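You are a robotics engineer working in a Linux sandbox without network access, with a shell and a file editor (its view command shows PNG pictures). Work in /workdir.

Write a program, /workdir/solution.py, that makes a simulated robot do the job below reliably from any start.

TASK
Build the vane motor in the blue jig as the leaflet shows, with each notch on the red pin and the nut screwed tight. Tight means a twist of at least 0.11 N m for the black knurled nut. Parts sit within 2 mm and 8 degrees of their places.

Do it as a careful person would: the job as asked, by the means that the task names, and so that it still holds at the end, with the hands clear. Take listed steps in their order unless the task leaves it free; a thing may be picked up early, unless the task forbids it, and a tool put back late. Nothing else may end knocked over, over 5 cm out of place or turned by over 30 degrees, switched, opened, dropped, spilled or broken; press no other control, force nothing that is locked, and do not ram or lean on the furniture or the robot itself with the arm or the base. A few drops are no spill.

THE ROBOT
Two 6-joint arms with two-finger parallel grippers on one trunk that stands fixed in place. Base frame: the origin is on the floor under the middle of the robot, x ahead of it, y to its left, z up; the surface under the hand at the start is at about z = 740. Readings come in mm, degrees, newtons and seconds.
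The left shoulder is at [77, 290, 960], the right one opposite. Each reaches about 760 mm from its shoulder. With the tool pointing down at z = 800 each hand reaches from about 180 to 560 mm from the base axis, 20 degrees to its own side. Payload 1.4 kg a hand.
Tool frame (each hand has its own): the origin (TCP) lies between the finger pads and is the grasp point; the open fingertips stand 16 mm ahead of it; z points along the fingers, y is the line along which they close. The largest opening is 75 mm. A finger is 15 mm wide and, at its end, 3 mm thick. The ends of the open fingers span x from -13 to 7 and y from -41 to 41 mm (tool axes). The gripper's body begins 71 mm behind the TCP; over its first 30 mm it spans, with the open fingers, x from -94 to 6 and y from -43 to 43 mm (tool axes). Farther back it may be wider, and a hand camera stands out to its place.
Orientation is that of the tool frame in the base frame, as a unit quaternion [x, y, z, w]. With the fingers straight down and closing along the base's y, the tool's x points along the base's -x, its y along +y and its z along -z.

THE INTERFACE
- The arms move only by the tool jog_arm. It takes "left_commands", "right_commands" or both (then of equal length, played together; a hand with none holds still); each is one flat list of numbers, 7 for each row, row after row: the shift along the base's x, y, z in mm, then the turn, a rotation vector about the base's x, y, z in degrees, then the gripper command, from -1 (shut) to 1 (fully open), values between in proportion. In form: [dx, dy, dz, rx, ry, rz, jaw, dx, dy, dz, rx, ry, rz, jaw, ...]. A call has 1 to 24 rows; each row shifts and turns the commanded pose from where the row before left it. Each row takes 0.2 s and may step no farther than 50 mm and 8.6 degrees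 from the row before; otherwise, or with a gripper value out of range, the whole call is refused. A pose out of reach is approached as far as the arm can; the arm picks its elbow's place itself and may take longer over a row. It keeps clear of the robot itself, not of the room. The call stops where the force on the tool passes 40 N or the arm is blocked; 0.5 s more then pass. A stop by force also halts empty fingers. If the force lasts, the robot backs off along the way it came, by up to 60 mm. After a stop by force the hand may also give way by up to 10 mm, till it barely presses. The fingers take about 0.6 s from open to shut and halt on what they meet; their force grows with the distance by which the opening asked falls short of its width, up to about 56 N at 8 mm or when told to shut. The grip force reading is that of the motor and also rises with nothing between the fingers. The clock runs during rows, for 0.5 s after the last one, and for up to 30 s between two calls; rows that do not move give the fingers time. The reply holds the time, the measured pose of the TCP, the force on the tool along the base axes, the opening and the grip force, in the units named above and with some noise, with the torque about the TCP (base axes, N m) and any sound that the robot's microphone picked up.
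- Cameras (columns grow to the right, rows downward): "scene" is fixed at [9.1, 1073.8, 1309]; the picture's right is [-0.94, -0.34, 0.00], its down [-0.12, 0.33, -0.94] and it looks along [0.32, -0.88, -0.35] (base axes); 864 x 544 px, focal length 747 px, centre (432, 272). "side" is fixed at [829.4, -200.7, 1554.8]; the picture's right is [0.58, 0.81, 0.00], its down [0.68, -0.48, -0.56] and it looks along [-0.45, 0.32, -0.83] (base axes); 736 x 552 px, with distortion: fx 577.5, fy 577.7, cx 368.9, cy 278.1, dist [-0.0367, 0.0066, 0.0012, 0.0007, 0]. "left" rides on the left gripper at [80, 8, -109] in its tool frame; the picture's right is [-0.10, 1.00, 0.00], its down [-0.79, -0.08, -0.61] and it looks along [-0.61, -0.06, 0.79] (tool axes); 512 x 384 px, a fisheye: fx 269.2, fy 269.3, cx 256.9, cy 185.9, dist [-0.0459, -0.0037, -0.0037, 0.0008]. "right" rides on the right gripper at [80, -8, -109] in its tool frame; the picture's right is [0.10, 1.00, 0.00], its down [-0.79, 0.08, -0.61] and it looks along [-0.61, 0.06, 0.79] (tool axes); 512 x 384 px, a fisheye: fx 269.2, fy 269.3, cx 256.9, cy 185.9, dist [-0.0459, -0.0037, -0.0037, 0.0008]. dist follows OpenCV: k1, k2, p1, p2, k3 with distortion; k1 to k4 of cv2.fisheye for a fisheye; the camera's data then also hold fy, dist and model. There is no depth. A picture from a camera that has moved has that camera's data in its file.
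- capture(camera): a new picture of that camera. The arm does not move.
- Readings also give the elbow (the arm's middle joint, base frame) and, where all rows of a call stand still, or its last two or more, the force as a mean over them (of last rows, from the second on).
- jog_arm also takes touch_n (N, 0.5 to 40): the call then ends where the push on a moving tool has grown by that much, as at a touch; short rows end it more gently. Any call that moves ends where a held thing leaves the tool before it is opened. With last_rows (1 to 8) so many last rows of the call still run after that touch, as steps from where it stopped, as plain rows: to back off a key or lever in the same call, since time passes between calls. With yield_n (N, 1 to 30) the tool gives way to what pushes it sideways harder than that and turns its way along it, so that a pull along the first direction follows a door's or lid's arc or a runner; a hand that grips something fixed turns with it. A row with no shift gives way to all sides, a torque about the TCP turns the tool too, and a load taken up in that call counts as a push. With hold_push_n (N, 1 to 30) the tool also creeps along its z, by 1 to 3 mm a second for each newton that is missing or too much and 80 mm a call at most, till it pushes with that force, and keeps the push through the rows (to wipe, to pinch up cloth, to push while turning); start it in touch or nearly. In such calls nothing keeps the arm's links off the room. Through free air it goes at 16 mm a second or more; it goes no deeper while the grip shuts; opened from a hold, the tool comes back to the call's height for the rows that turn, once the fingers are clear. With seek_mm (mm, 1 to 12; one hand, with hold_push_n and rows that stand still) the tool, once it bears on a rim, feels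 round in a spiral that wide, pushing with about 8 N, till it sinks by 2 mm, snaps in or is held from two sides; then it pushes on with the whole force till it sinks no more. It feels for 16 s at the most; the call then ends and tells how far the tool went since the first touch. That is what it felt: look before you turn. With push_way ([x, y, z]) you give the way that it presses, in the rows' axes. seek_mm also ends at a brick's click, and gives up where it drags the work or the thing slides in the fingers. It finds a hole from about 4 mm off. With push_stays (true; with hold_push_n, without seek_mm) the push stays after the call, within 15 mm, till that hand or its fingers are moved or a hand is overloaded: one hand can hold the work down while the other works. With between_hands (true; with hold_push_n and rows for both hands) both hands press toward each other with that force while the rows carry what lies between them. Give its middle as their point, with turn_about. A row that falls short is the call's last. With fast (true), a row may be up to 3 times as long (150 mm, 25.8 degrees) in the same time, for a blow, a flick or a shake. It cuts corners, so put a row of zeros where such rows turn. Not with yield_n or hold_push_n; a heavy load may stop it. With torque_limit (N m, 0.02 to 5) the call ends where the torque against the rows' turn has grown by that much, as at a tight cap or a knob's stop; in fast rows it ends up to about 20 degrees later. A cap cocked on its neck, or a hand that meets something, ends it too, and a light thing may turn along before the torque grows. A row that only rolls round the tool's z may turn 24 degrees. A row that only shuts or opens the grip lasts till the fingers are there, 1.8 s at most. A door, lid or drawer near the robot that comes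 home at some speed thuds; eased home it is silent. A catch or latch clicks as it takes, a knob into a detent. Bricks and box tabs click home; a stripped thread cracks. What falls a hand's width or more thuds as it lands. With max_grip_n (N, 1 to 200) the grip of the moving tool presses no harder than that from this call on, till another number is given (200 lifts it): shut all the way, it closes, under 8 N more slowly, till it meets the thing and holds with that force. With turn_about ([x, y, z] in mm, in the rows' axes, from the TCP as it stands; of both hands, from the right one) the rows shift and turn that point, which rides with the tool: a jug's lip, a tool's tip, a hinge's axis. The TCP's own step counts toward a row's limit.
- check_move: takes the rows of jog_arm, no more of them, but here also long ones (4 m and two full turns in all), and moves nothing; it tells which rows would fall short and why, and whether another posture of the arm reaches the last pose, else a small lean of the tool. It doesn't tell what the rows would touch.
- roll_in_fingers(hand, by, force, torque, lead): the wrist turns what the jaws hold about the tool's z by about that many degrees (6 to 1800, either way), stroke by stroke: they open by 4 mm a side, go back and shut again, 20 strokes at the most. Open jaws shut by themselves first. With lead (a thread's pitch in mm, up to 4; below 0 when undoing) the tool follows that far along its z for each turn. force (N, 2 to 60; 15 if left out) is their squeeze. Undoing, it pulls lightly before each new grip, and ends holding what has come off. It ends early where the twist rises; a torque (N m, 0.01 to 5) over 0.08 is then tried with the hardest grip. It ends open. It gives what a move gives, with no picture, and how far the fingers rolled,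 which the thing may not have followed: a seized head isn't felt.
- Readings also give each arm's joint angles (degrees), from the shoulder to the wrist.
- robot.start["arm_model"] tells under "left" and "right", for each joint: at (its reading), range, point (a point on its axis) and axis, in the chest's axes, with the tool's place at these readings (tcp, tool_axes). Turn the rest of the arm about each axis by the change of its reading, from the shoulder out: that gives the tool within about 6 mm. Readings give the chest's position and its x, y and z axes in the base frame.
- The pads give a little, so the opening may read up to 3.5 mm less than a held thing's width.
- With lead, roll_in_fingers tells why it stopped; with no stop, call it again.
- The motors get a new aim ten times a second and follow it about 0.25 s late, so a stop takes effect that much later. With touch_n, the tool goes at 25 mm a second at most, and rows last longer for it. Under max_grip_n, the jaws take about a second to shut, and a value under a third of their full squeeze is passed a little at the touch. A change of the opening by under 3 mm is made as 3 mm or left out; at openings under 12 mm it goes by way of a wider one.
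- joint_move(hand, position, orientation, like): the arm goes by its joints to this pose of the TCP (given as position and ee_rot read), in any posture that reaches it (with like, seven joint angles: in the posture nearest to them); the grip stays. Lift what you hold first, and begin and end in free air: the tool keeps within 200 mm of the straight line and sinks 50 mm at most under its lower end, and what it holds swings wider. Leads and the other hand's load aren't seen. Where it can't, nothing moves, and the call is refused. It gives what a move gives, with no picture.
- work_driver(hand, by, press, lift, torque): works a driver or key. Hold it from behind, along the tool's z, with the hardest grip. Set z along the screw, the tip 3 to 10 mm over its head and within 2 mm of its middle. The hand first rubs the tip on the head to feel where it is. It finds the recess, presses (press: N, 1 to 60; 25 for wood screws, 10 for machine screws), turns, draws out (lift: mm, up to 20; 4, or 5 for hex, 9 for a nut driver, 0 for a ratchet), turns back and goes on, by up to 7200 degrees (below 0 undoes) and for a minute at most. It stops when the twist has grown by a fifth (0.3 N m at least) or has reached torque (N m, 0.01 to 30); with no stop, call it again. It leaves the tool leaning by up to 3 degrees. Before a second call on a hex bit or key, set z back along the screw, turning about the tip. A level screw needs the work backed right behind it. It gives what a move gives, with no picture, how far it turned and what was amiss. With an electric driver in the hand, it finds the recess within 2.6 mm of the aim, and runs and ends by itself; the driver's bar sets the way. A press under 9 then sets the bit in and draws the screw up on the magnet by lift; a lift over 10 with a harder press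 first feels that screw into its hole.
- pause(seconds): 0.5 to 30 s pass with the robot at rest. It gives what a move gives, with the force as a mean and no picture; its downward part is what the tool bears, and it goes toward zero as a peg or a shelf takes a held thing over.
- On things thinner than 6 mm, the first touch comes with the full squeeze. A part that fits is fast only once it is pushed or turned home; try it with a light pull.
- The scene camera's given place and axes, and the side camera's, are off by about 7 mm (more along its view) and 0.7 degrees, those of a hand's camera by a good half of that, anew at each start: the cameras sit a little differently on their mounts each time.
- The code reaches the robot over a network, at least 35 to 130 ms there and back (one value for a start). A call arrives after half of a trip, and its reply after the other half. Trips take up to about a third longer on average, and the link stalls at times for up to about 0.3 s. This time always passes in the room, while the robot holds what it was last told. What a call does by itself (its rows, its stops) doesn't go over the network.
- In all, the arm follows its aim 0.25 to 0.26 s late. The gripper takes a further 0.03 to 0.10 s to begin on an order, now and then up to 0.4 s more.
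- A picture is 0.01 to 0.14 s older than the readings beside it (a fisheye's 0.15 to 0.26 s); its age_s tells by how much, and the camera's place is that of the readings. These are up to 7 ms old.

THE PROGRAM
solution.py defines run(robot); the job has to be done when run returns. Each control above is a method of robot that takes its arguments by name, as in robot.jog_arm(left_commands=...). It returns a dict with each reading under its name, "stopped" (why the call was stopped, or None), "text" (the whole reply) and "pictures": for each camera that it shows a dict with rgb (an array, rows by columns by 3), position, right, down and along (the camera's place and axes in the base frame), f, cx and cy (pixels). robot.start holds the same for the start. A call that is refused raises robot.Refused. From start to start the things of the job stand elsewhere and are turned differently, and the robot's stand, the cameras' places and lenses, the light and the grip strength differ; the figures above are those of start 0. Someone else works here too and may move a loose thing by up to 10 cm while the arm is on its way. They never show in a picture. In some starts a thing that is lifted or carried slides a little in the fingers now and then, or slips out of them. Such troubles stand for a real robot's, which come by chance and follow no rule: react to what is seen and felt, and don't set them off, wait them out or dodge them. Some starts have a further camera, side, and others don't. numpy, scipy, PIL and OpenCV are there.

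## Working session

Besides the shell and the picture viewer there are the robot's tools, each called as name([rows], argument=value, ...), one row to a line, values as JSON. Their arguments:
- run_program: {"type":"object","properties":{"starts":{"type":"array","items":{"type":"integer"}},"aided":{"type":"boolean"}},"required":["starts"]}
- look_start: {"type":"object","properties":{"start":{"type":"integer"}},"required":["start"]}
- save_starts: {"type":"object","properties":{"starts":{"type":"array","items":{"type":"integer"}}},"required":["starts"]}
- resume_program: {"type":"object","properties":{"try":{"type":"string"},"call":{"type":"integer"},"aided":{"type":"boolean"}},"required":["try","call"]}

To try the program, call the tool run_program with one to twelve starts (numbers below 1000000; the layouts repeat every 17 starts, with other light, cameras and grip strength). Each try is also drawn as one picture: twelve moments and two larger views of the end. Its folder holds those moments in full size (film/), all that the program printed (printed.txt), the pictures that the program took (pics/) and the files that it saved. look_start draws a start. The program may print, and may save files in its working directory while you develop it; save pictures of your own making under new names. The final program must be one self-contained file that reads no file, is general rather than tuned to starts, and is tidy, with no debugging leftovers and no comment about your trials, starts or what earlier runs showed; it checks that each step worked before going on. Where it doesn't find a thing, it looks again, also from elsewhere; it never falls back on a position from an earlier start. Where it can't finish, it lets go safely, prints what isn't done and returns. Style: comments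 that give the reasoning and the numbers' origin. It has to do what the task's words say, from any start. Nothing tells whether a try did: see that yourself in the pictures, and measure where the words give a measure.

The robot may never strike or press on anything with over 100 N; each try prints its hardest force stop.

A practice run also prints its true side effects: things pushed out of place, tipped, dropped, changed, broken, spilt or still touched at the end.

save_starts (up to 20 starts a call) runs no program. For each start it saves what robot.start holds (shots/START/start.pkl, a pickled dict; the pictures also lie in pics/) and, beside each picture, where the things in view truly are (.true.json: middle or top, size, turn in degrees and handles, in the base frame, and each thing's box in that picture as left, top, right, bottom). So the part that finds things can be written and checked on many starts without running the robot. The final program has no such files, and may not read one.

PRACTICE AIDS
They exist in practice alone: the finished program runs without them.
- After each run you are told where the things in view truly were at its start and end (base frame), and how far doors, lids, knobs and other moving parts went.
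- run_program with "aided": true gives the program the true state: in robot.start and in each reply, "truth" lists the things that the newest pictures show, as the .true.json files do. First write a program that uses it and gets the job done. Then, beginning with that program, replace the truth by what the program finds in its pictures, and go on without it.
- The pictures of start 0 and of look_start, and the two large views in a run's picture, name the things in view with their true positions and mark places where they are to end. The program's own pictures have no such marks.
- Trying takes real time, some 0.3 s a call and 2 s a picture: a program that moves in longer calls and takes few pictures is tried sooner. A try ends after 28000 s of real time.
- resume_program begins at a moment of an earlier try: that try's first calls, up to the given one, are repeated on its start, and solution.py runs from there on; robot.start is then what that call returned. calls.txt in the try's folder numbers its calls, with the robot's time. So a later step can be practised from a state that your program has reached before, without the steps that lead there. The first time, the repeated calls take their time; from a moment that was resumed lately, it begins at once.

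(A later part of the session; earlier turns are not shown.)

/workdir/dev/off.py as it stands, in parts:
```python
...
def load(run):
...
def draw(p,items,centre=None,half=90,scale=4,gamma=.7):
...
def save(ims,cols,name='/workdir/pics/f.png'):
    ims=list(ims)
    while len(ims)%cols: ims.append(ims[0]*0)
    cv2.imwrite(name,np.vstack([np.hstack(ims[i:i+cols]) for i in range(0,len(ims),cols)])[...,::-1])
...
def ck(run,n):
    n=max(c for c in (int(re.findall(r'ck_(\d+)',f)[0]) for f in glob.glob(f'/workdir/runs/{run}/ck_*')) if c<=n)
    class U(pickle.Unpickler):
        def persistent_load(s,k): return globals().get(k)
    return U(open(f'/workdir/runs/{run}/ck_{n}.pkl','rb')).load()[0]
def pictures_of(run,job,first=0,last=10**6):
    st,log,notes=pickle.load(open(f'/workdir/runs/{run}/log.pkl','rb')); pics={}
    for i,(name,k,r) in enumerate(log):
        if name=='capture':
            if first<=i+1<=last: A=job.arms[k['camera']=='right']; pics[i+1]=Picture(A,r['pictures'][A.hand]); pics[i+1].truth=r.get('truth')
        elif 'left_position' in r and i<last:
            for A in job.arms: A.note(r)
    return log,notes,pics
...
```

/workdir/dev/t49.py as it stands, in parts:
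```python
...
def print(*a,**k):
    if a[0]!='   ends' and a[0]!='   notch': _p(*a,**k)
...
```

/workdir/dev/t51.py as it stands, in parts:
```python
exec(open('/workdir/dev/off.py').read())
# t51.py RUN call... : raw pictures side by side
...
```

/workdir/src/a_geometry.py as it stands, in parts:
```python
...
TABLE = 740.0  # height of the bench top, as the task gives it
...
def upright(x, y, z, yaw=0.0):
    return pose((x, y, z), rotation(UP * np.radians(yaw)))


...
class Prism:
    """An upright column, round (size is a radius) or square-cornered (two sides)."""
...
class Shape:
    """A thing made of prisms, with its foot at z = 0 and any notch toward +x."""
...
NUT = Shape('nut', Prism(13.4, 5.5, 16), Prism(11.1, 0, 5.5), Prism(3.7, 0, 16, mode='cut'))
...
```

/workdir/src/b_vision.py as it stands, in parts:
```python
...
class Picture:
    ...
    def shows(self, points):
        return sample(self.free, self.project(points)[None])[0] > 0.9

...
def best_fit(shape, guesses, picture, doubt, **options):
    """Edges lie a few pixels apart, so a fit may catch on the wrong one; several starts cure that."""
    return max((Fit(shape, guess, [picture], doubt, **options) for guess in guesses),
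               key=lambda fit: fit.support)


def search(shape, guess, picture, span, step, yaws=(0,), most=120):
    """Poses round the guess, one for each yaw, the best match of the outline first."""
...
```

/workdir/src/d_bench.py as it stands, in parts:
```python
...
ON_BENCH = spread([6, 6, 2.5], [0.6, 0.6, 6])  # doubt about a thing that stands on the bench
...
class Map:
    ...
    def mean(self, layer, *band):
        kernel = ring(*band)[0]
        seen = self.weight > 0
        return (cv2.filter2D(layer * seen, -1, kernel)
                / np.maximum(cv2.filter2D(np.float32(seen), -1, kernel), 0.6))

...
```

View /workdir/pics/f.png

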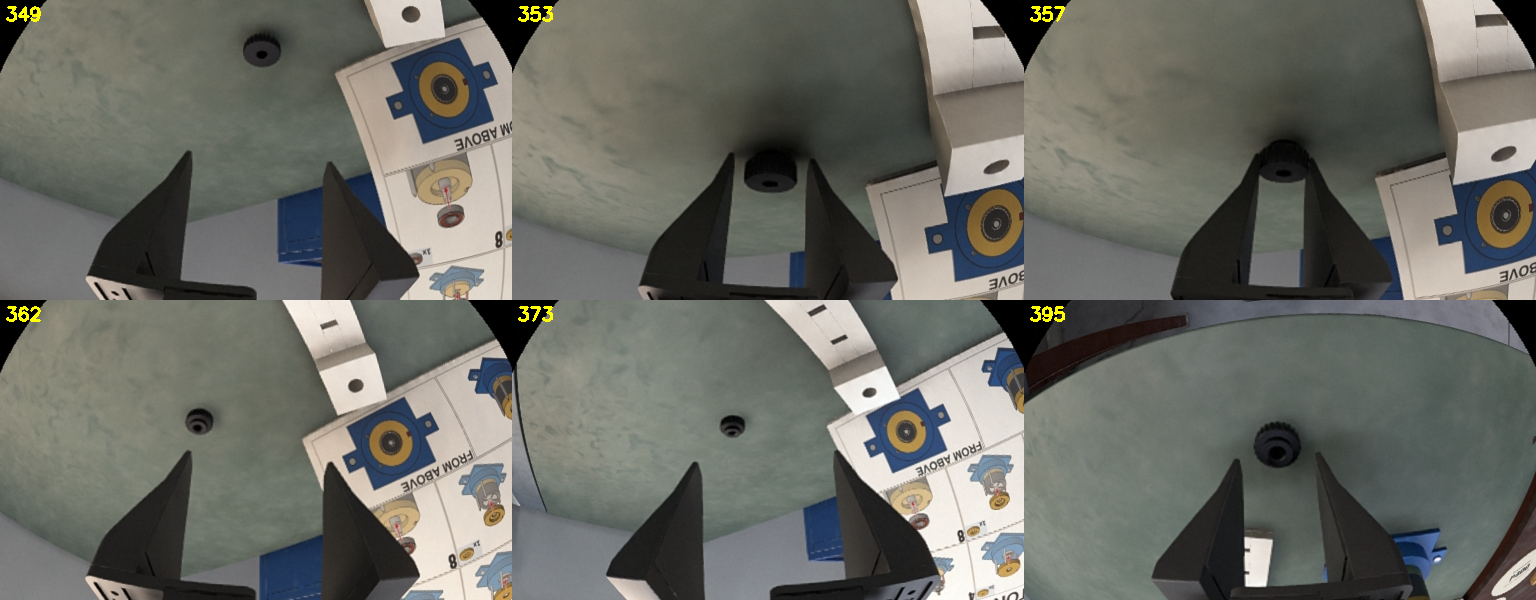

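```bash
cd /workdir; cat > dev/t52.py <<'E'
exec(open('/workdir/dev/off.py').read())
run='032_start204'; job=ck(run,421); log,notes,pics=pictures_of(run,job,360,480)
off=job.bench.calibration.jig[:3,3]-[500,100,740]; ims=[]; L=[]
for c,p in pics.items():
    t=[t for t in p.truth or [] if 'nut' in t['name'] and t['tilt']>170 and t['centre'][2]<750]
    if t and p.shows((x:=np.array(t[0]['centre'])+off)[None])[0]: L.append((np.linalg.norm(p.camera[:3,3]-x),c,x))
L.sort(key=lambda l:l[0]); print([(round(d),c) for d,c,x in L])
for d,c,x in L[:8]:
    im=cv2.resize(draw(pics[c],[],x,int(6500/d),6,.5),(360,360),interpolation=cv2.INTER_AREA); cv2.putText(im,'%d d%d'%(c,d),(5,20),0,.6,(255,255,0),2); ims.append(im)
save(ims,4); pickle.dump([(pics[c],x) for d,c,x in L],open('/tmp/upnut.pkl','wb'))
E
python3 dev/t52.py
```

```text
[(141, 382), (144, 386), (145, 456), (146, 401), (148, 460), (165, 380), (167, 454), (224, 452), (232, 378), (232, 376), (243, 366), (259, 368), (273, 364), (273, 362), (303, 373), (303, 371)]
```

View /workdir/pics/f.png

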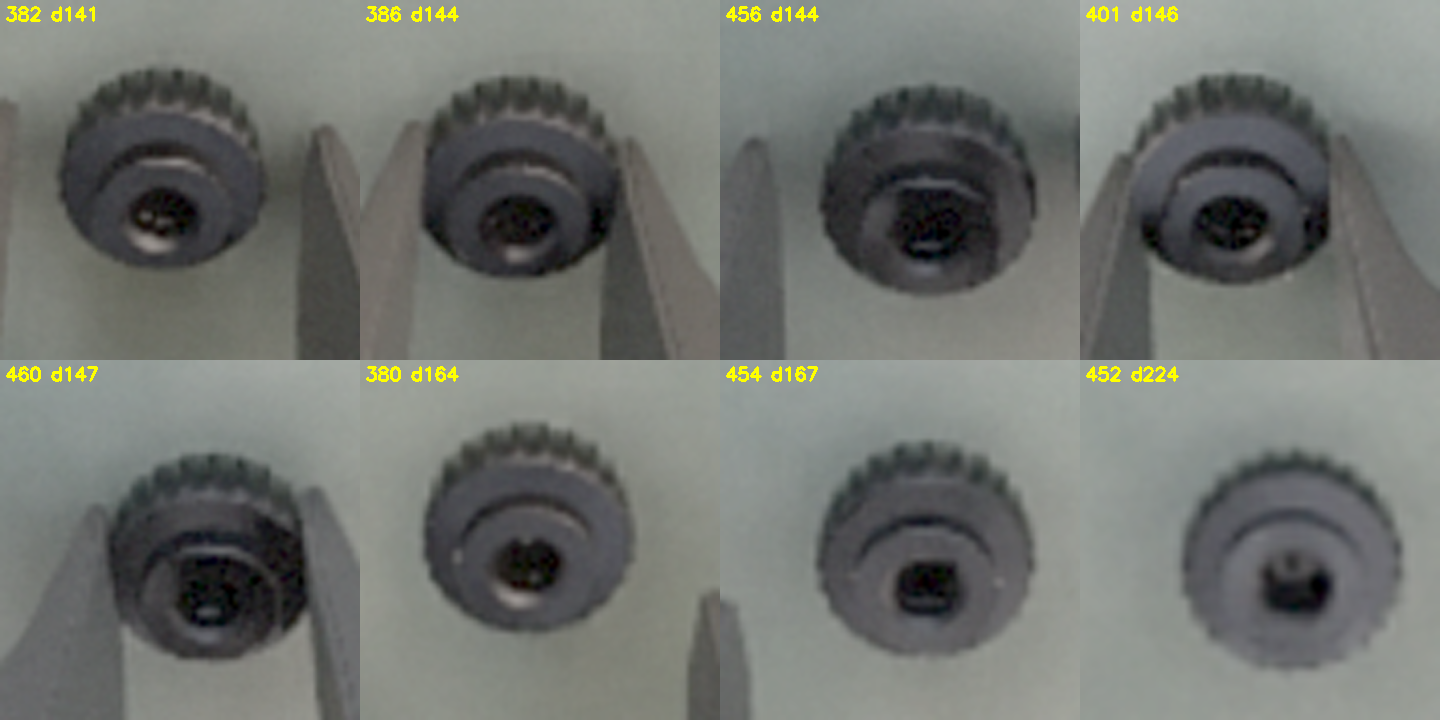

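```bash
cd /workdir; cat > dev/t53.py <<'E'
exec(open('/workdir/dev/off.py').read())
D=pickle.load(open('/tmp/upnut.pkl','rb'))[:10]
def ev(sh):
    F=[best_fit(sh,search(sh,upright(*x[:2],TABLE),p,10,1.2),p,ON_BENCH) for p,x in D]; return np.array([f.support for f in F]),F
print('upright',ev(NUT)[0])
R=[]
for h in (10.5,11.3,12,12.7):
  for r in (7.2,7.7,8.2,8.7):
    sh=Shape('nut',Prism(13.4,0,h),Prism(r,h,16),Prism(4.2,0,16,mode='cut')); s,F=ev(sh); R.append((s.mean(),h,r,s))
for x in sorted(R,key=lambda x:-x[0])[:6]: print(x)
_,h,r,_=max(R,key=lambda x:x[0])
for hole in (3.7,4.2,4.8): print(hole,ev(Shape('nut',Prism(13.4,0,h),Prism(r,h,16),Prism(hole,0,16,mode='cut')))[0].mean())
E
python3 dev/t53.py
```

```text
upright [0.63 0.57 0.59 0.7  0.59 0.72 0.72 0.69 0.73 0.79]
(np.float64(0.7081868327503643), 11.3, 8.7, array([0.72, 0.75, 0.71, 0.75, 0.68, 0.73, 0.72, 0.71, 0.64, 0.68]))
(np.float64(0.7014909700079622), 12, 8.7, array([0.72, 0.74, 0.62, 0.73, 0.77, 0.7 , 0.67, 0.71, 0.66, 0.68]))
(np.float64(0.6802560940342782), 10.5, 8.7, array([0.68, 0.67, 0.65, 0.69, 0.65, 0.68, 0.71, 0.74, 0.65, 0.68]))
(np.float64(0.642929643478525), 12.7, 8.7, array([0.54, 0.66, 0.59, 0.67, 0.7 , 0.69, 0.61, 0.67, 0.62, 0.68]))
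(np.float64(0.6401821107863961), 11.3, 8.2, array([0.61, 0.59, 0.62, 0.71, 0.62, 0.68, 0.62, 0.61, 0.7 , 0.66]))
(np.float64(0.6353793870462241), 10.5, 8.2, array([0.61, 0.57, 0.59, 0.59, 0.62, 0.64, 0.62, 0.69, 0.71, 0.7 ]))
3.7 0.7006455969832552
4.2 0.7081868327503643
4.8 0.6955384052111223
```

```bash
cd /workdir; cat > dev/t53.py <<'E'
exec(open('/workdir/dev/off.py').read())
D=pickle.load(open('/tmp/upnut.pkl','rb'))[:10]
def ev(sh):
    F=[best_fit(sh,search(sh,upright(*x[:2],TABLE),p,10,1.2),p,ON_BENCH) for p,x in D]; return np.array([f.support for f in F]),F
R=[]
for h in (11.3,11.7,12.2):
  for r in (8.7,9,9.4):
   for R0 in (13.1,13.4,13.8):
    sh=Shape('nut',Prism(R0,0,h),Prism(r,h,16),Prism(4.2,0,16,mode='cut')); s,F=ev(sh); R.append((s.mean(),h,r,R0,s,sh,F))
R.sort(key=lambda x:-x[0])
for x in R[:5]: print(x[:5])
sh,F=R[0][5:]; G=ev(NUT)[1]
save([cv2.resize(draw(p,[(S,f.frame)],f.frame[:3,3]+[0,0,8],40,8,.5),(360,360),interpolation=cv2.INTER_AREA) for S,H in((sh,F),(NUT,G)) for (p,x),f in list(zip(D,H))[:8:2]],4)
E
python3 dev/t53.py
```

```text
(np.float64(0.7310892087342674), 12.2, 9, 13.1, array([0.74, 0.77, 0.74, 0.74, 0.83, 0.78, 0.7 , 0.75, 0.59, 0.66]))
(np.float64(0.7227480677500615), 11.7, 9.4, 13.8, array([0.67, 0.72, 0.73, 0.76, 0.8 , 0.7 , 0.65, 0.72, 0.74, 0.74]))
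(np.float64(0.7210318302044232), 11.7, 9, 13.4, array([0.73, 0.76, 0.73, 0.75, 0.82, 0.72, 0.69, 0.71, 0.63, 0.68]))
(np.float64(0.7205041188098527), 11.3, 9, 13.8, array([0.74, 0.7 , 0.65, 0.77, 0.7 , 0.75, 0.72, 0.72, 0.7 , 0.76]))
(np.float64(0.7182017134327352), 12.2, 9, 13.4, array([0.73, 0.76, 0.72, 0.75, 0.81, 0.72, 0.68, 0.69, 0.64, 0.68]))
```

View /workdir/pics/f.png

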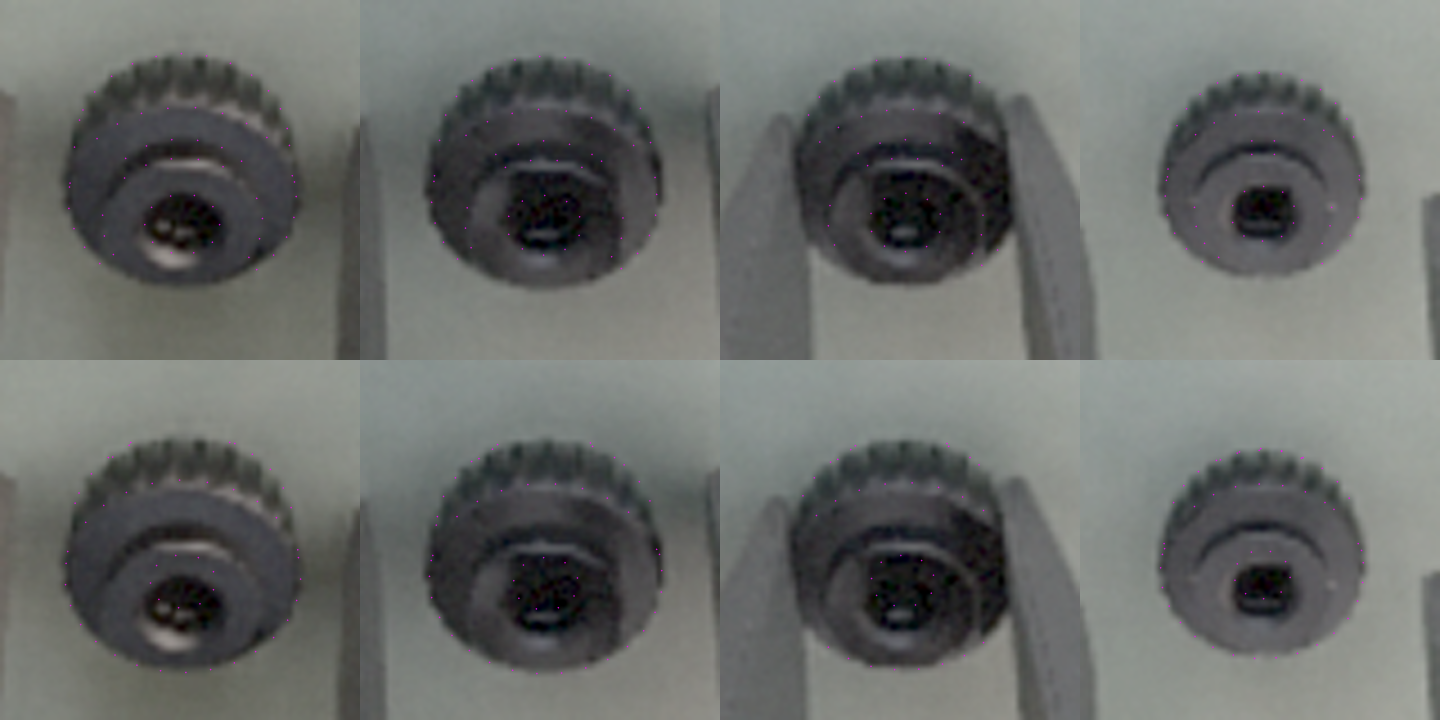

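```bash
cd /workdir && wc -l src/*.py && cat src/e_plan.py
```

```text
   347 src/a_geometry.py
   208 src/b_vision.py
   329 src/c_arm.py
   175 src/d_bench.py
   134 src/e_plan.py
   289 src/f_survey.py
   532 src/g_job.py
  2014 total
# ---------------------------------------------------------------- planning the grips

class Part:
    """How a shape is held.

    width: across the fingers. tips: how far the fingertips stay over its foot. top: where the
    gripped wall ends. period: the turn after which it is the same again (0 if it is round).
    weight: in N, from its size and its metal.
    """

    def __init__(self, width, tips, top, period, weight):
        self.width, self.tips, self.top, self.period, self.weight = width, tips, top, period, weight
        self.wide, self.ajar = min(75, width + max(14, tips / 1.5)), width + 8  # the openings to take it and to let go
        self.small = 20 < width < 30  # too small for its size in a picture to tell its distance


PARTS = {BEARING: Part(28, 3.5, 8, 0, 0.3), LOWER_PLATE: Part(58, 3, 10, 360, 2), UPPER_PLATE: Part(58, 3, 10, 360, 2),
         CYLINDER: Part(58, 12, 24, 360, 2), ROTOR: Part(39.4, 35, 49.5, 90, 2.2), VANE: Part(4, 17, 23, 180, 0),
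         NUT: Part(26.8, 7, 16, 0, 0.4), FALLEN: Part(39.4, 11, 39.4, 360, 2.2)}
LEANS = (-24, -16, -8, 0, 8, 16, 24, 30, 36)  # beyond these the camera comes down among the parts
# To stand a fallen rotor up the hand swings by 90 degrees, so it has to begin leaning far back.
FALLEN_LEANS = (-35, -20, 0, 12, 24, 36)
YAW_STEP = 6


class Seat:
    """Where a thing is to go, with some heights over that place.

    clear: its foot passes over all that is near. gate: it meets the first close fit.
    loose: it may be let go. aim: the hand makes for this; 4 mm too deep press it down with 2 N.
    play: how far it can be off at the gate, along its x and y.
    """

    def __init__(self, frame, clear=0.0, gate=0.0, loose=1.5, aim=-4.0, play=(0.6, 0.6)):
        self.frame, self.clear, self.gate, self.loose, self.aim, self.play = frame, clear, gate, loose, aim, play

    def at(self, frame):
        return Seat(frame, self.clear, self.gate, self.loose, self.aim, self.play)


class Way:
    """One move of a thing: one of its grips, and the seat, turned the way that the thing arrives."""

    def __init__(self, cost, thing, grips, grip, seat):
        self.cost, self.thing, self.grips, self.grip, self.seat = cost, thing, grips, grip, seat
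        self.arm, self.hold = grips.kinds[grip[0]][0], grips.holds[grip]  # hold: the tool in the thing's frame


class Grips:
    """All the ways to hold one shape: a row for each arm and lean, a column for each yaw."""

    def __init__(self, arms, shape):
        self.shape, self.part = shape, PARTS[shape]
        self.step = 180 if shape in (VANE, FALLEN) else YAW_STEP
        # A round thing touches each finger along one upright line. A leaning finger reaches
        # lowest with its front corner, so that line is brought nearer to it. A flat vane can
        # be held by either corner, which keeps the fingers away from the rotor's shaft.
        self.kinds = [(arm, lean, across) for arm in arms for lean in (FALLEN_LEANS if shape is FALLEN else LEANS)
                      for across in ((3, -3, 6, -5) if shape is VANE else (1 + lean / 12,))]
        self.holds = np.array([[self.hold(yaw, lean, across) for yaw in range(0, 360, self.step)]
                               for _, lean, across in self.kinds])

    def hold(self, yaw, lean, across):
        """across: where the thing's axis crosses the fingertips' edge, along the tool's x."""
        axes = tool_axes(yaw, lean)
        x, y, z = axes @ [across, 0, 16]
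        return pose([-x, -y, self.part.tips - (z if self.shape is VANE else (TIPS @ axes[2]).min())], axes)

    def costs(self, frame, rises, opening, obstacles):
        """How awkward each grip is with the thing there and at these heights over it; inf if it can't be."""
        foot = raised(frame, rises[0])
        far = np.linalg.norm(obstacles[:, :2] - foot[:2, 3], axis=1)
        above = obstacles[:, 2] - foot[2, 3] - self.part.tips + 6 * (self.shape is VANE)
        # Near the tips the fingers are slim; the hand spreads out only higher up.
        near = (above > 0.1) & (far < np.minimum(opening / 2 + 35 + 3 * above, 200))
        near = np.r_[obstacles[far < 200 if self.shape is FALLEN else near], [[0, 0, 0]]]
        table = []
        for (arm, lean, across), holds in zip(self.kinds, self.holds):
            joints, room = arm.joints_for(np.array([raised(frame, rise) @ holds for rise in rises]))
            elbow = np.degrees(joints[..., ELBOW])  # the straighter, the more the arm creeps and jumps
            cost = (ramp(elbow, 55, 35) + 2 * ramp(elbow, 35, 20) + ramp(room, 10, 3)).max(0)
            cost += abs(lean - 1) / 20 + 1.5 * ramp(lean, -8, -24) + 0.4 * (abs(across) > 4)
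            for rise in (0, SAFE - frame[2, 3]):
                cost += 6 * arm.hidden(raised(frame, rise) @ holds, Thing(self.shape, frame))
            cost[room.min(0) < 3] = np.inf
            cost[(foot @ holds @ HAND[:, HAND[2] < 0])[:, 2].min(1) < TABLE + 6] = np.inf  # all but the tips
            for k in np.flatnonzero(np.isfinite(cost)):
                points = carry(inverse(foot @ holds[k]), near)
                clear = min(Fingers(width).clearance(points) for width in (opening, self.part.width))
                x, y, z = points.T
                in_sight = (x > 30) & (np.abs(y) < 20) & (16 - z > 1.56 * (x - 15))  # between camera and tips
                cost[k] += 3 * ramp(clear, 6, 1.5) + 4 * ramp(in_sight.sum(), 20, 80) if clear > 1.5 else np.inf
            table.append(cost)
        return np.array(table)

    def taking(self, frame, obstacles, balked=()):
        """The costs of taking the thing; the fingers should not come down where they have failed before."""
        local = carry(inverse(frame), obstacles)
        covered = (self.shape.covers(local, -1) & (local[:, 2] > self.shape.high[2] + 3)).any()
        low = frame[2, 3] < TABLE + 10
        lowest = -self.part.tips * (low and self.part.small)  # the fingers feel for the bench beside it
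        again = sum(np.abs(wrapped(heading(frame @ self.holds) - yaw, 180)) < 30 for yaw in balked)
        return self.costs(frame, (lowest, 20), self.part.wide, obstacles) + 10 * covered * low + 4 * again

    def putting(self, seat, obstacles):
        return self.costs(seat.frame, (max(1.5, seat.loose - 2.5), seat.clear + 6), self.part.ajar, obstacles)

    def longest_turn(self, frame, rises, opening, obstacles):
        """The grip from which the hand can turn farthest clockwise round the thing, and how far."""
        easy = self.costs(frame, rises, opening, obstacles) < 2.5
        easy &= np.array([lean >= 0 for _, lean, _ in self.kinds])[:, None]
        runs = np.array([[np.argmin(np.roll(row[::-1], k + 1)) for k in range(len(row))] for row in easy])
        return np.unravel_index(runs.argmax(), runs.shape), (runs.max() - 1) * self.step

    def turns(self):
        """The shifts of the columns that leave the thing as it is."""
        return range(0, 360 // self.step, max(1, self.part.period // self.step))

    def best_way(self, thing, seat, taking, putting, turns):
        """The cheapest way by two tables of costs, with the seat turned by one of the given shifts."""
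        total = np.array([taking + np.roll(putting, -turn, 1) for turn in turns])
        turn, kind, yaw = np.unravel_index(total.argmin(), total.shape)
        return Way(total.min(), thing, self, (kind, yaw), seat.at(seat.frame @ upright(0, 0, 0, turns[turn] * self.step)))

    def by_way_of(self, thing, stop, taking, stopping, putting):
        """The first leg of the cheapest way that sets the thing down at a stop and takes it anew."""
        putting = np.min([np.roll(putting, -turn, 1) for turn in self.turns()], axis=0)
        ways = []
        for turn in range(360 // self.step):
            ways.append(self.best_way(thing, stop, taking, stopping, [turn]))
            ways[-1].cost += (np.roll(stopping, -turn, 1) + putting).min()
        return min(ways, key=lambda way: way.cost)
```

```bash
cd /workdir && cat src/f_survey.py
```

```text
# ---------------------------------------------------------------- what lies where

# Poses from which the left hand sees its half of the bench: x, y, z, yaw and lean.
# They keep clear of a leaflet that stands as near as 500 mm. The right hand's are mirrored.
OVERVIEWS = ((250, 180, 950, 0, 0), (370, 160, 940, -10, 5), (450, 140, 930, -15, 15), (400, 60, 930, -35, 15))
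FURTHER_VIEWS = ((300, 280, 900, 40, 0), (400, 250, 900, 30, 15), (380, -20, 900, -50, 30), (300, 40, 900, -60, 0))
PARKED = (250, 330, 950, 0, 0)
LOOSE = (HOLDER, LOWER_PLATE, UPPER_PLATE, BEARING, BEARING, CYLINDER, ROTOR, NUT)


def own_pose(arm, x, y, z, yaw, lean):
    return pose((x, y * arm.side, z), tool_axes(yaw * arm.side, lean))


def best_views(thing, pictures, count):
    """The pictures that show most of a thing from nearest by."""
    def merit(picture):
        shown = picture.shows(carry(thing.frame, thing.shape.points)).mean()
        return shown ** 2 / np.linalg.norm(picture.camera[:3, 3] - thing.frame[:3, 3]) ** 2
    return sorted(pictures, key=merit)[::-1][:count]


def locate(shape, guess, picture, span, yaws=(0,), blockers=()):
    """Fits a thing that stands on the bench within span of the guess, turned by about one of the yaws."""
    def fits(guesses):
        return [Fit(shape, frame, [picture], ON_BENCH, blockers=blockers) for frame in guesses]

    step = max(1.2, np.linalg.norm(picture.camera[:3, 3] - guess[:3, 3]) / 130)
    # A notch is too small to be sought before the rim is found; the cylinder's bore is off-centre, though.
    fit = max(fits(search(shape, guess, picture, span, step, yaws[::15] if shape is CYLINDER else yaws)[:3]),
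              key=lambda fit: fit.support)
    if shape.name == 'holder':  # its long edges hold a fit even where the ends have caught wrongly
        return max(fits(fit.frame @ pose((x, 0, 0)) for x in (0, -3.5, 3.5)), key=lambda fit: fit.support)
    if shape is CYLINDER and len(yaws) > 1:
        return max(fits(search(shape, fit.frame, picture, 2, 1, yaws, 400)[:5]),
                   key=lambda fit: fit.support + 0.15 * fit.support_of(NOTCH))
    if shape is FALLEN:  # only its ends tell which way round it lies; where they don't, the guess stands
        for f in fits(fit.frame @ upright(0, 0, 0, yaw) for yaw in (0, 180) if span in (10, 16)): print('   ends', round(yaw_of(f.frame)), round(f.support, 2), round(f.support_of(THREAD), 2), round(f.support_of(SQUARE), 2))  # DEBUG
        return max(fits(fit.frame @ upright(0, 0, 0, yaw) for yaw in (0, 180)),
                   key=lambda fit: fit.support + fit.support_of(THREAD) + fit.support_of(SQUARE)
                   + 0.08 * fit.frame[:3, 0] @ guess[:3, 0])
    if shape in PLATES:
        fit.frame = to_notch(fit.frame, picture, guess)
    return fit


def all_yaws(shape):
    period, step = {HOLDER: (360, 5), CYLINDER: (360, 3), ROTOR: (90, 10), FALLEN: (180, 10), VANE: (180, 10)}.get(shape, (1, 1))
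    return range(0, period, step)


class Bench:
    """Keeps the jig, the parts in it, and the loose things."""

    def __init__(self, arms):
        self.arms, self.calibration = arms, Calibration(arms)
        self.loose, self.built = [], []
        self.holder = None
        self.corners = None  # of the stretch of bench that things have been seen on
        self.edge = None     # the y at which the brown table begins

    def stack(self, jig):
        """The parts built in so far, for a pose of the jig."""
        return [Thing(part.shape, jig @ part.frame) for part in self.built]

    def things(self, but=None):
        jig = self.calibration.jig
        return [Thing(JIG, jig), *self.stack(jig), *(t for t in self.loose if t is not but)]

    def obstacles(self, but=None):
        """Points on all things, on the brown table, and on a wall that leans as the leaflet does."""
        (near, _, _), (far, _, _) = self.corners
        wall = [[far + 15 + 0.73 * height, y, TABLE + height] for height in range(0, 260, 10) for y in range(-300, 300, 15)]
        table = [[x, self.edge + y * y, TABLE + 20] for x in np.arange(near - 60, far + 60, 5) for y in range(12)]
        return np.concatenate([carry(t.frame, t.shape.seen_from(np.array([300, 0, 3000.0]))[0])
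                               for t in self.things(but)] + [wall, table])

    def park(self, arm):
        if apart(arm.tool(), own_pose(arm, *PARKED)) > 40:
            arm.travel(own_pose(arm, *PARKED))

    def call(self, arm):
        """Makes room for one arm to work."""
        self.park(self.arms[arm is self.arms[0]])

    def tour(self, arm, views):
        """Takes a picture from each of these poses."""
        self.call(arm)
        arm.set_jaw(75)
        pictures = []
        for view in views:
            try:
                arm.travel(view)
                pictures.append(arm.look())
            except Trouble as trouble:
                print(f'A view is left out: {trouble}.')
        return pictures

    def calibrate(self, arm, views):
        """Takes pictures of the bench, and then of the jig from many sides; returns them all."""
        calibration, pictures = self.calibration, self.tour(arm, [own_pose(arm, *view) for view in views])[::-1]
        for picture in pictures:
            calibration.see_fingers(picture)
        for picture in pictures:
            if calibration.jig is None:
                calibration.jig = calibration.find_jig(picture)
        if calibration.jig is None:
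            return pictures
        for picture in pictures:
            calibration.see_jig(picture)
        for view in self.views_of(arm, raised(calibration.jig, 20), 4):
            for picture in self.tour(arm, [view]):
                pictures.append(picture)
                calibration.see_jig(picture)
        return pictures

    def views_of(self, arm, target, count):
        """Poses at a safe height that show the target beside the fingertips, from far-apart sides."""
        views = []
        for yaw in range(-135, 136, 15):
            for lean in (0, 15, 30):
                axes = tool_axes(yaw, lean)
                eye, sight = axes @ arm.mount[:3, 3], axes @ [-0.37, 0, 0.93]
                distance = (SAFE + 30 + eye[2] - target[2, 3]) / -sight[2]
                view = pose(target[:3, 3] - distance * sight - eye, axes)
                if arm.joints_for(view)[1] > 6 and view[0, 3] > BEAM_X and arm.hidden(view, Thing(BEARING, target)) == 0:
                    views.append((yaw, lean, view))
        chosen = views[:1]
        while len(chosen) < min(count, len(views)):
            chosen.append(max(views, key=lambda v: min(np.hypot(v[0] - c[0], 2 * (v[1] - c[1])) for c in chosen)))
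        return [view for *_, view in sorted(chosen, key=lambda v: v[0])]

    def spot(self, sought, pictures, last, but=None):
        """The thing of this shape that the pictures show best and that is not known yet.

        A thing in plain view has a merit over 0.7, a chance likeness seldom over 0.5. A weak
        match is taken only when these are the last pictures.
        """
        least, best = 0.2 if last else 0.55, None
        others = [thing for thing in self.things(but) if thing.slot is None]
        # The rotor stands on a foot of 8 mm, and topples at a touch.
        for shape in (ROTOR, FALLEN) if sought in (ROTOR, FALLEN) else (sought,):
            for score, place in candidates(shape, pictures, 3, others):
                merit, frame = self.judge(shape, score, place, pictures, others)
                if merit > least:
                    least, best = merit, Thing(shape, upright(*frame[:2, 3], TABLE, yaw_of(frame)))
            if least > 0.75:
                break
        return best

    def judge(self, shape, score, place, pictures, others):
        """The merit and the fitted pose of a place that has this score for looking like the shape."""
        views = best_views(Thing(shape, place), pictures, 3)
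        fits = [locate(shape, place, view, 20 if shape in (HOLDER, FALLEN) else 6, all_yaws(shape), others)
                for view in views[:2]]
        best, supports = max(fits, key=lambda fit: fit.support), [fit.support for fit in fits]
        merit = score + np.mean(supports) - 0.5
        if shape is BEARING:  # from afar its rings blur into one another, but nothing else has their colours
            merit = score + max(score, *supports) - 0.5
        elif shape is FALLEN:  # its look is common, so the same pose has to fit from three sides
            merit = 3 * np.median([locate(shape, best.frame, view, 6, (0,), others).support - 0.42 for view in views])
        elif shape in PLATES:
            merit += (1 if shape is UPPER_PLATE else -1) * (self.pocket(fits[0].frame, pictures) - 0.5)
        print('   ', 'fallen' * (shape is FALLEN), shape.name, place[:2, 3], round(score, 2), [(round(float(f.support), 2), round(yaw_of(f.frame))) for f in fits], round(merit, 2))  # DEBUG
        return merit, best.frame if best.support > 0.6 else place

    @staticmethod
    def pocket(frame, pictures):
        """How well the rim of a bearing pocket shows on a plate."""
        return np.mean([Fit(UPPER_PLATE, frame, [picture], ON_BENCH).support_of(POCKET)
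                        for picture in best_views(Thing(UPPER_PLATE, frame), pictures, 3)])

    def survey(self):
        """Calibrates both arms and finds every loose thing, if need be with a second round of pictures."""
        if self.holder: return  # DEBUG
        pictures = []
        for views in (OVERVIEWS, FURTHER_VIEWS):
            pictures += [picture for arm in self.arms for picture in self.calibrate(arm, views)]
            missing = self.take_stock(pictures, views is FURTHER_VIEWS)
            if missing is None:
                return
        raise Trouble(f'the {missing.name} is not in sight')

    def take_stock(self, pictures, last):
        """Notes where everything lies; returns the first shape that is not found."""
        print('  jig views', [self.calibration.views_of_jig(arm) for arm in self.arms])  # DEBUG
        if min(self.calibration.views_of_jig(arm) for arm in self.arms) < 3:
            return JIG
        for picture in pictures:
            picture.locate()
        self.loose = []
        for shape in LOOSE:
            thing = self.spot(shape, pictures, last)
            if thing is None:
                return shape
            self.loose.append(thing)
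        self.corners = np.tile(self.calibration.jig[:3, 3], (2, 1))
        self.widen(self.things())
        self.edge = self.brown_table(pictures)
        self.holder = self.loose[0]
        self.loose += [Thing(VANE, None, slot) for slot in VANE_SLOTS]
        self.update(self.holder, self.holder.frame)
        return None

    def widen(self, things):
        points = np.concatenate([self.corners, *(carry(thing.frame, thing.shape.points) for thing in things)])
        self.corners = np.array([points.min(0), points.max(0)])

    def brown_table(self, pictures):
        """A table 20 mm higher adjoins the bench on the left. Unless seen, it counts as touching the parts."""
        depth = (GRID[:, 0, 0] > self.corners[0, 0]) & (GRID[:, 0, 0] < self.corners[1, 0])
        brown = seen = 0
        for view in (Map(picture, 0) for picture in pictures):
            brown = brown + ((view.warm > 0.2) * view.weight)[depth].sum(0)
            seen = seen + view.weight[depth].sum(0)
        line = GRID[0, :, 1]
        return min(line[(brown > 0.7 * seen) & (line > self.corners[1, 1] - 20)], default=self.corners[1, 1])

    def update(self, thing, frame):
        """Stands a thing upright at a fitted pose, by the least turn that its symmetry allows."""
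        if thing.shape is FALLEN and tilt_of(frame) > 45:
            thing.shape, frame = ROTOR, frame @ FALLEN.posture
        period = 360 if thing is self.holder else PARTS[thing.shape].period
        turn = wrapped(yaw_of(frame) - yaw_of(thing.frame), period) if period else 0
        thing.frame = upright(*frame[:3, 3], yaw_of(thing.frame) + turn)
        for vane in self.loose:
            if vane.slot is not None:
                vane.frame = self.holder.frame @ upright(vane.slot, 0, 4, 90)

    def check(self, thing, picture, span, turned=False):
        """Fits a thing again near its known place, and tells whether it is there."""
        if thing is self.holder or thing.slot is not None:
            # The holder's long edges fix a vane far better than its own short ones do.
            vanes = [vane for vane in self.loose if vane.slot is not None]
            shape = Shape('holder', *HOLDER.prisms, *(Prism((4, 10), 4, 27, (vane.slot, 0)) for vane in vanes))
            others = [other for other in self.things(self.holder) if other not in vanes]
            thing, fit = self.holder, locate(shape, self.holder.frame, picture, span,
                                             (-6, -3, 0, 3, 6) if turned else (0,), others)
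        else:
            fit = locate(thing.shape, thing.frame, picture, span,
                         all_yaws(thing.shape) if turned else (0,), self.things(thing))
        print('   check', thing.shape.name, fit.count, round(fit.support, 2), report(gap(thing.frame, fit.frame)), 'z', round(fit.frame[2, 3], 1), 'notch', round(fit.support_of(NOTCH), 2))  # DEBUG
        there = fit.support > 0.55 and fit.count > 20
        if turned and thing.shape is CYLINDER:  # a faint notch is believed only where it was seen before
            as_before = abs(yaw_of(inverse(thing.frame) @ fit.frame)) < 10
            there &= fit.support > 0.65 and (fit.support_of(NOTCH) > 0.2 or as_before)
        if there:
            self.update(thing, fit.frame)
        return there

    def check_round(self, thing, picture):
        """Like check, from higher up; the neighbours are fitted too, so that the fingers can avoid them."""
        for other in self.loose:
            near = apart(other.frame, thing.frame) < 70 + other.shape.radius
            if near and other is not thing and other.slot is None and (other is not self.holder or thing.slot is None):
                self.check(other, picture, 14)
        return self.check(thing, picture, 16, True)

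    def seek(self, thing):
        """Looks for a thing that has been moved: first round its last place, then all over the bench."""
        thing = thing if thing.slot is None else self.holder
        arms = sorted(self.arms, key=lambda arm: -arm.side * thing.frame[1, 3])
        pictures = []
        for views, arm in itertools.product((None, OVERVIEWS, FURTHER_VIEWS), arms):
            pictures += self.tour(arm, [own_pose(arm, *v) for v in views] if views else self.views_of(arm, thing.frame, 3))
            found = pictures and self.spot(thing.shape, pictures, views is FURTHER_VIEWS and arm is arms[1], thing)
            if found:
                thing.shape = found.shape
                self.update(thing, found.frame)
                self.edge = max(self.edge, carry(thing.frame, thing.shape.points)[:, 1].max())
                return self.widen([thing])
        raise Trouble(f'the {thing.shape.name} is not in sight')

    def stops(self, thing):
        """Free places on the bench, well apart, where a thing can be set down for a while."""
        places = GRID[::8, ::8].reshape(-1, 3)
        places = places[((places > self.corners[0] + 10) & (places < self.corners[1] - 10))[:, :2].all(1)]
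        places = places[places[:, 1] < self.edge - thing.shape.radius - 20]
        for other in self.things(thing):
            places = places[~other.shape.covers(carry(inverse(other.frame), places), min(thing.shape.radius + 20, 49))]
        # Both arms reach best about 350 mm ahead of the robot, midway between them.
        chosen = []
        for place in sorted(places, key=lambda place: np.hypot(place[0] - 350, place[1] / 2)):
            if len(chosen) < 8 and all(np.linalg.norm(place - other) > 60 for other in chosen):
                chosen.append(place)
        return [upright(*place[:2], TABLE, yaw) for place in chosen
                for yaw in ((0, 45, 90, 135) if thing.shape in (VANE, FALLEN) else (0,))]
```

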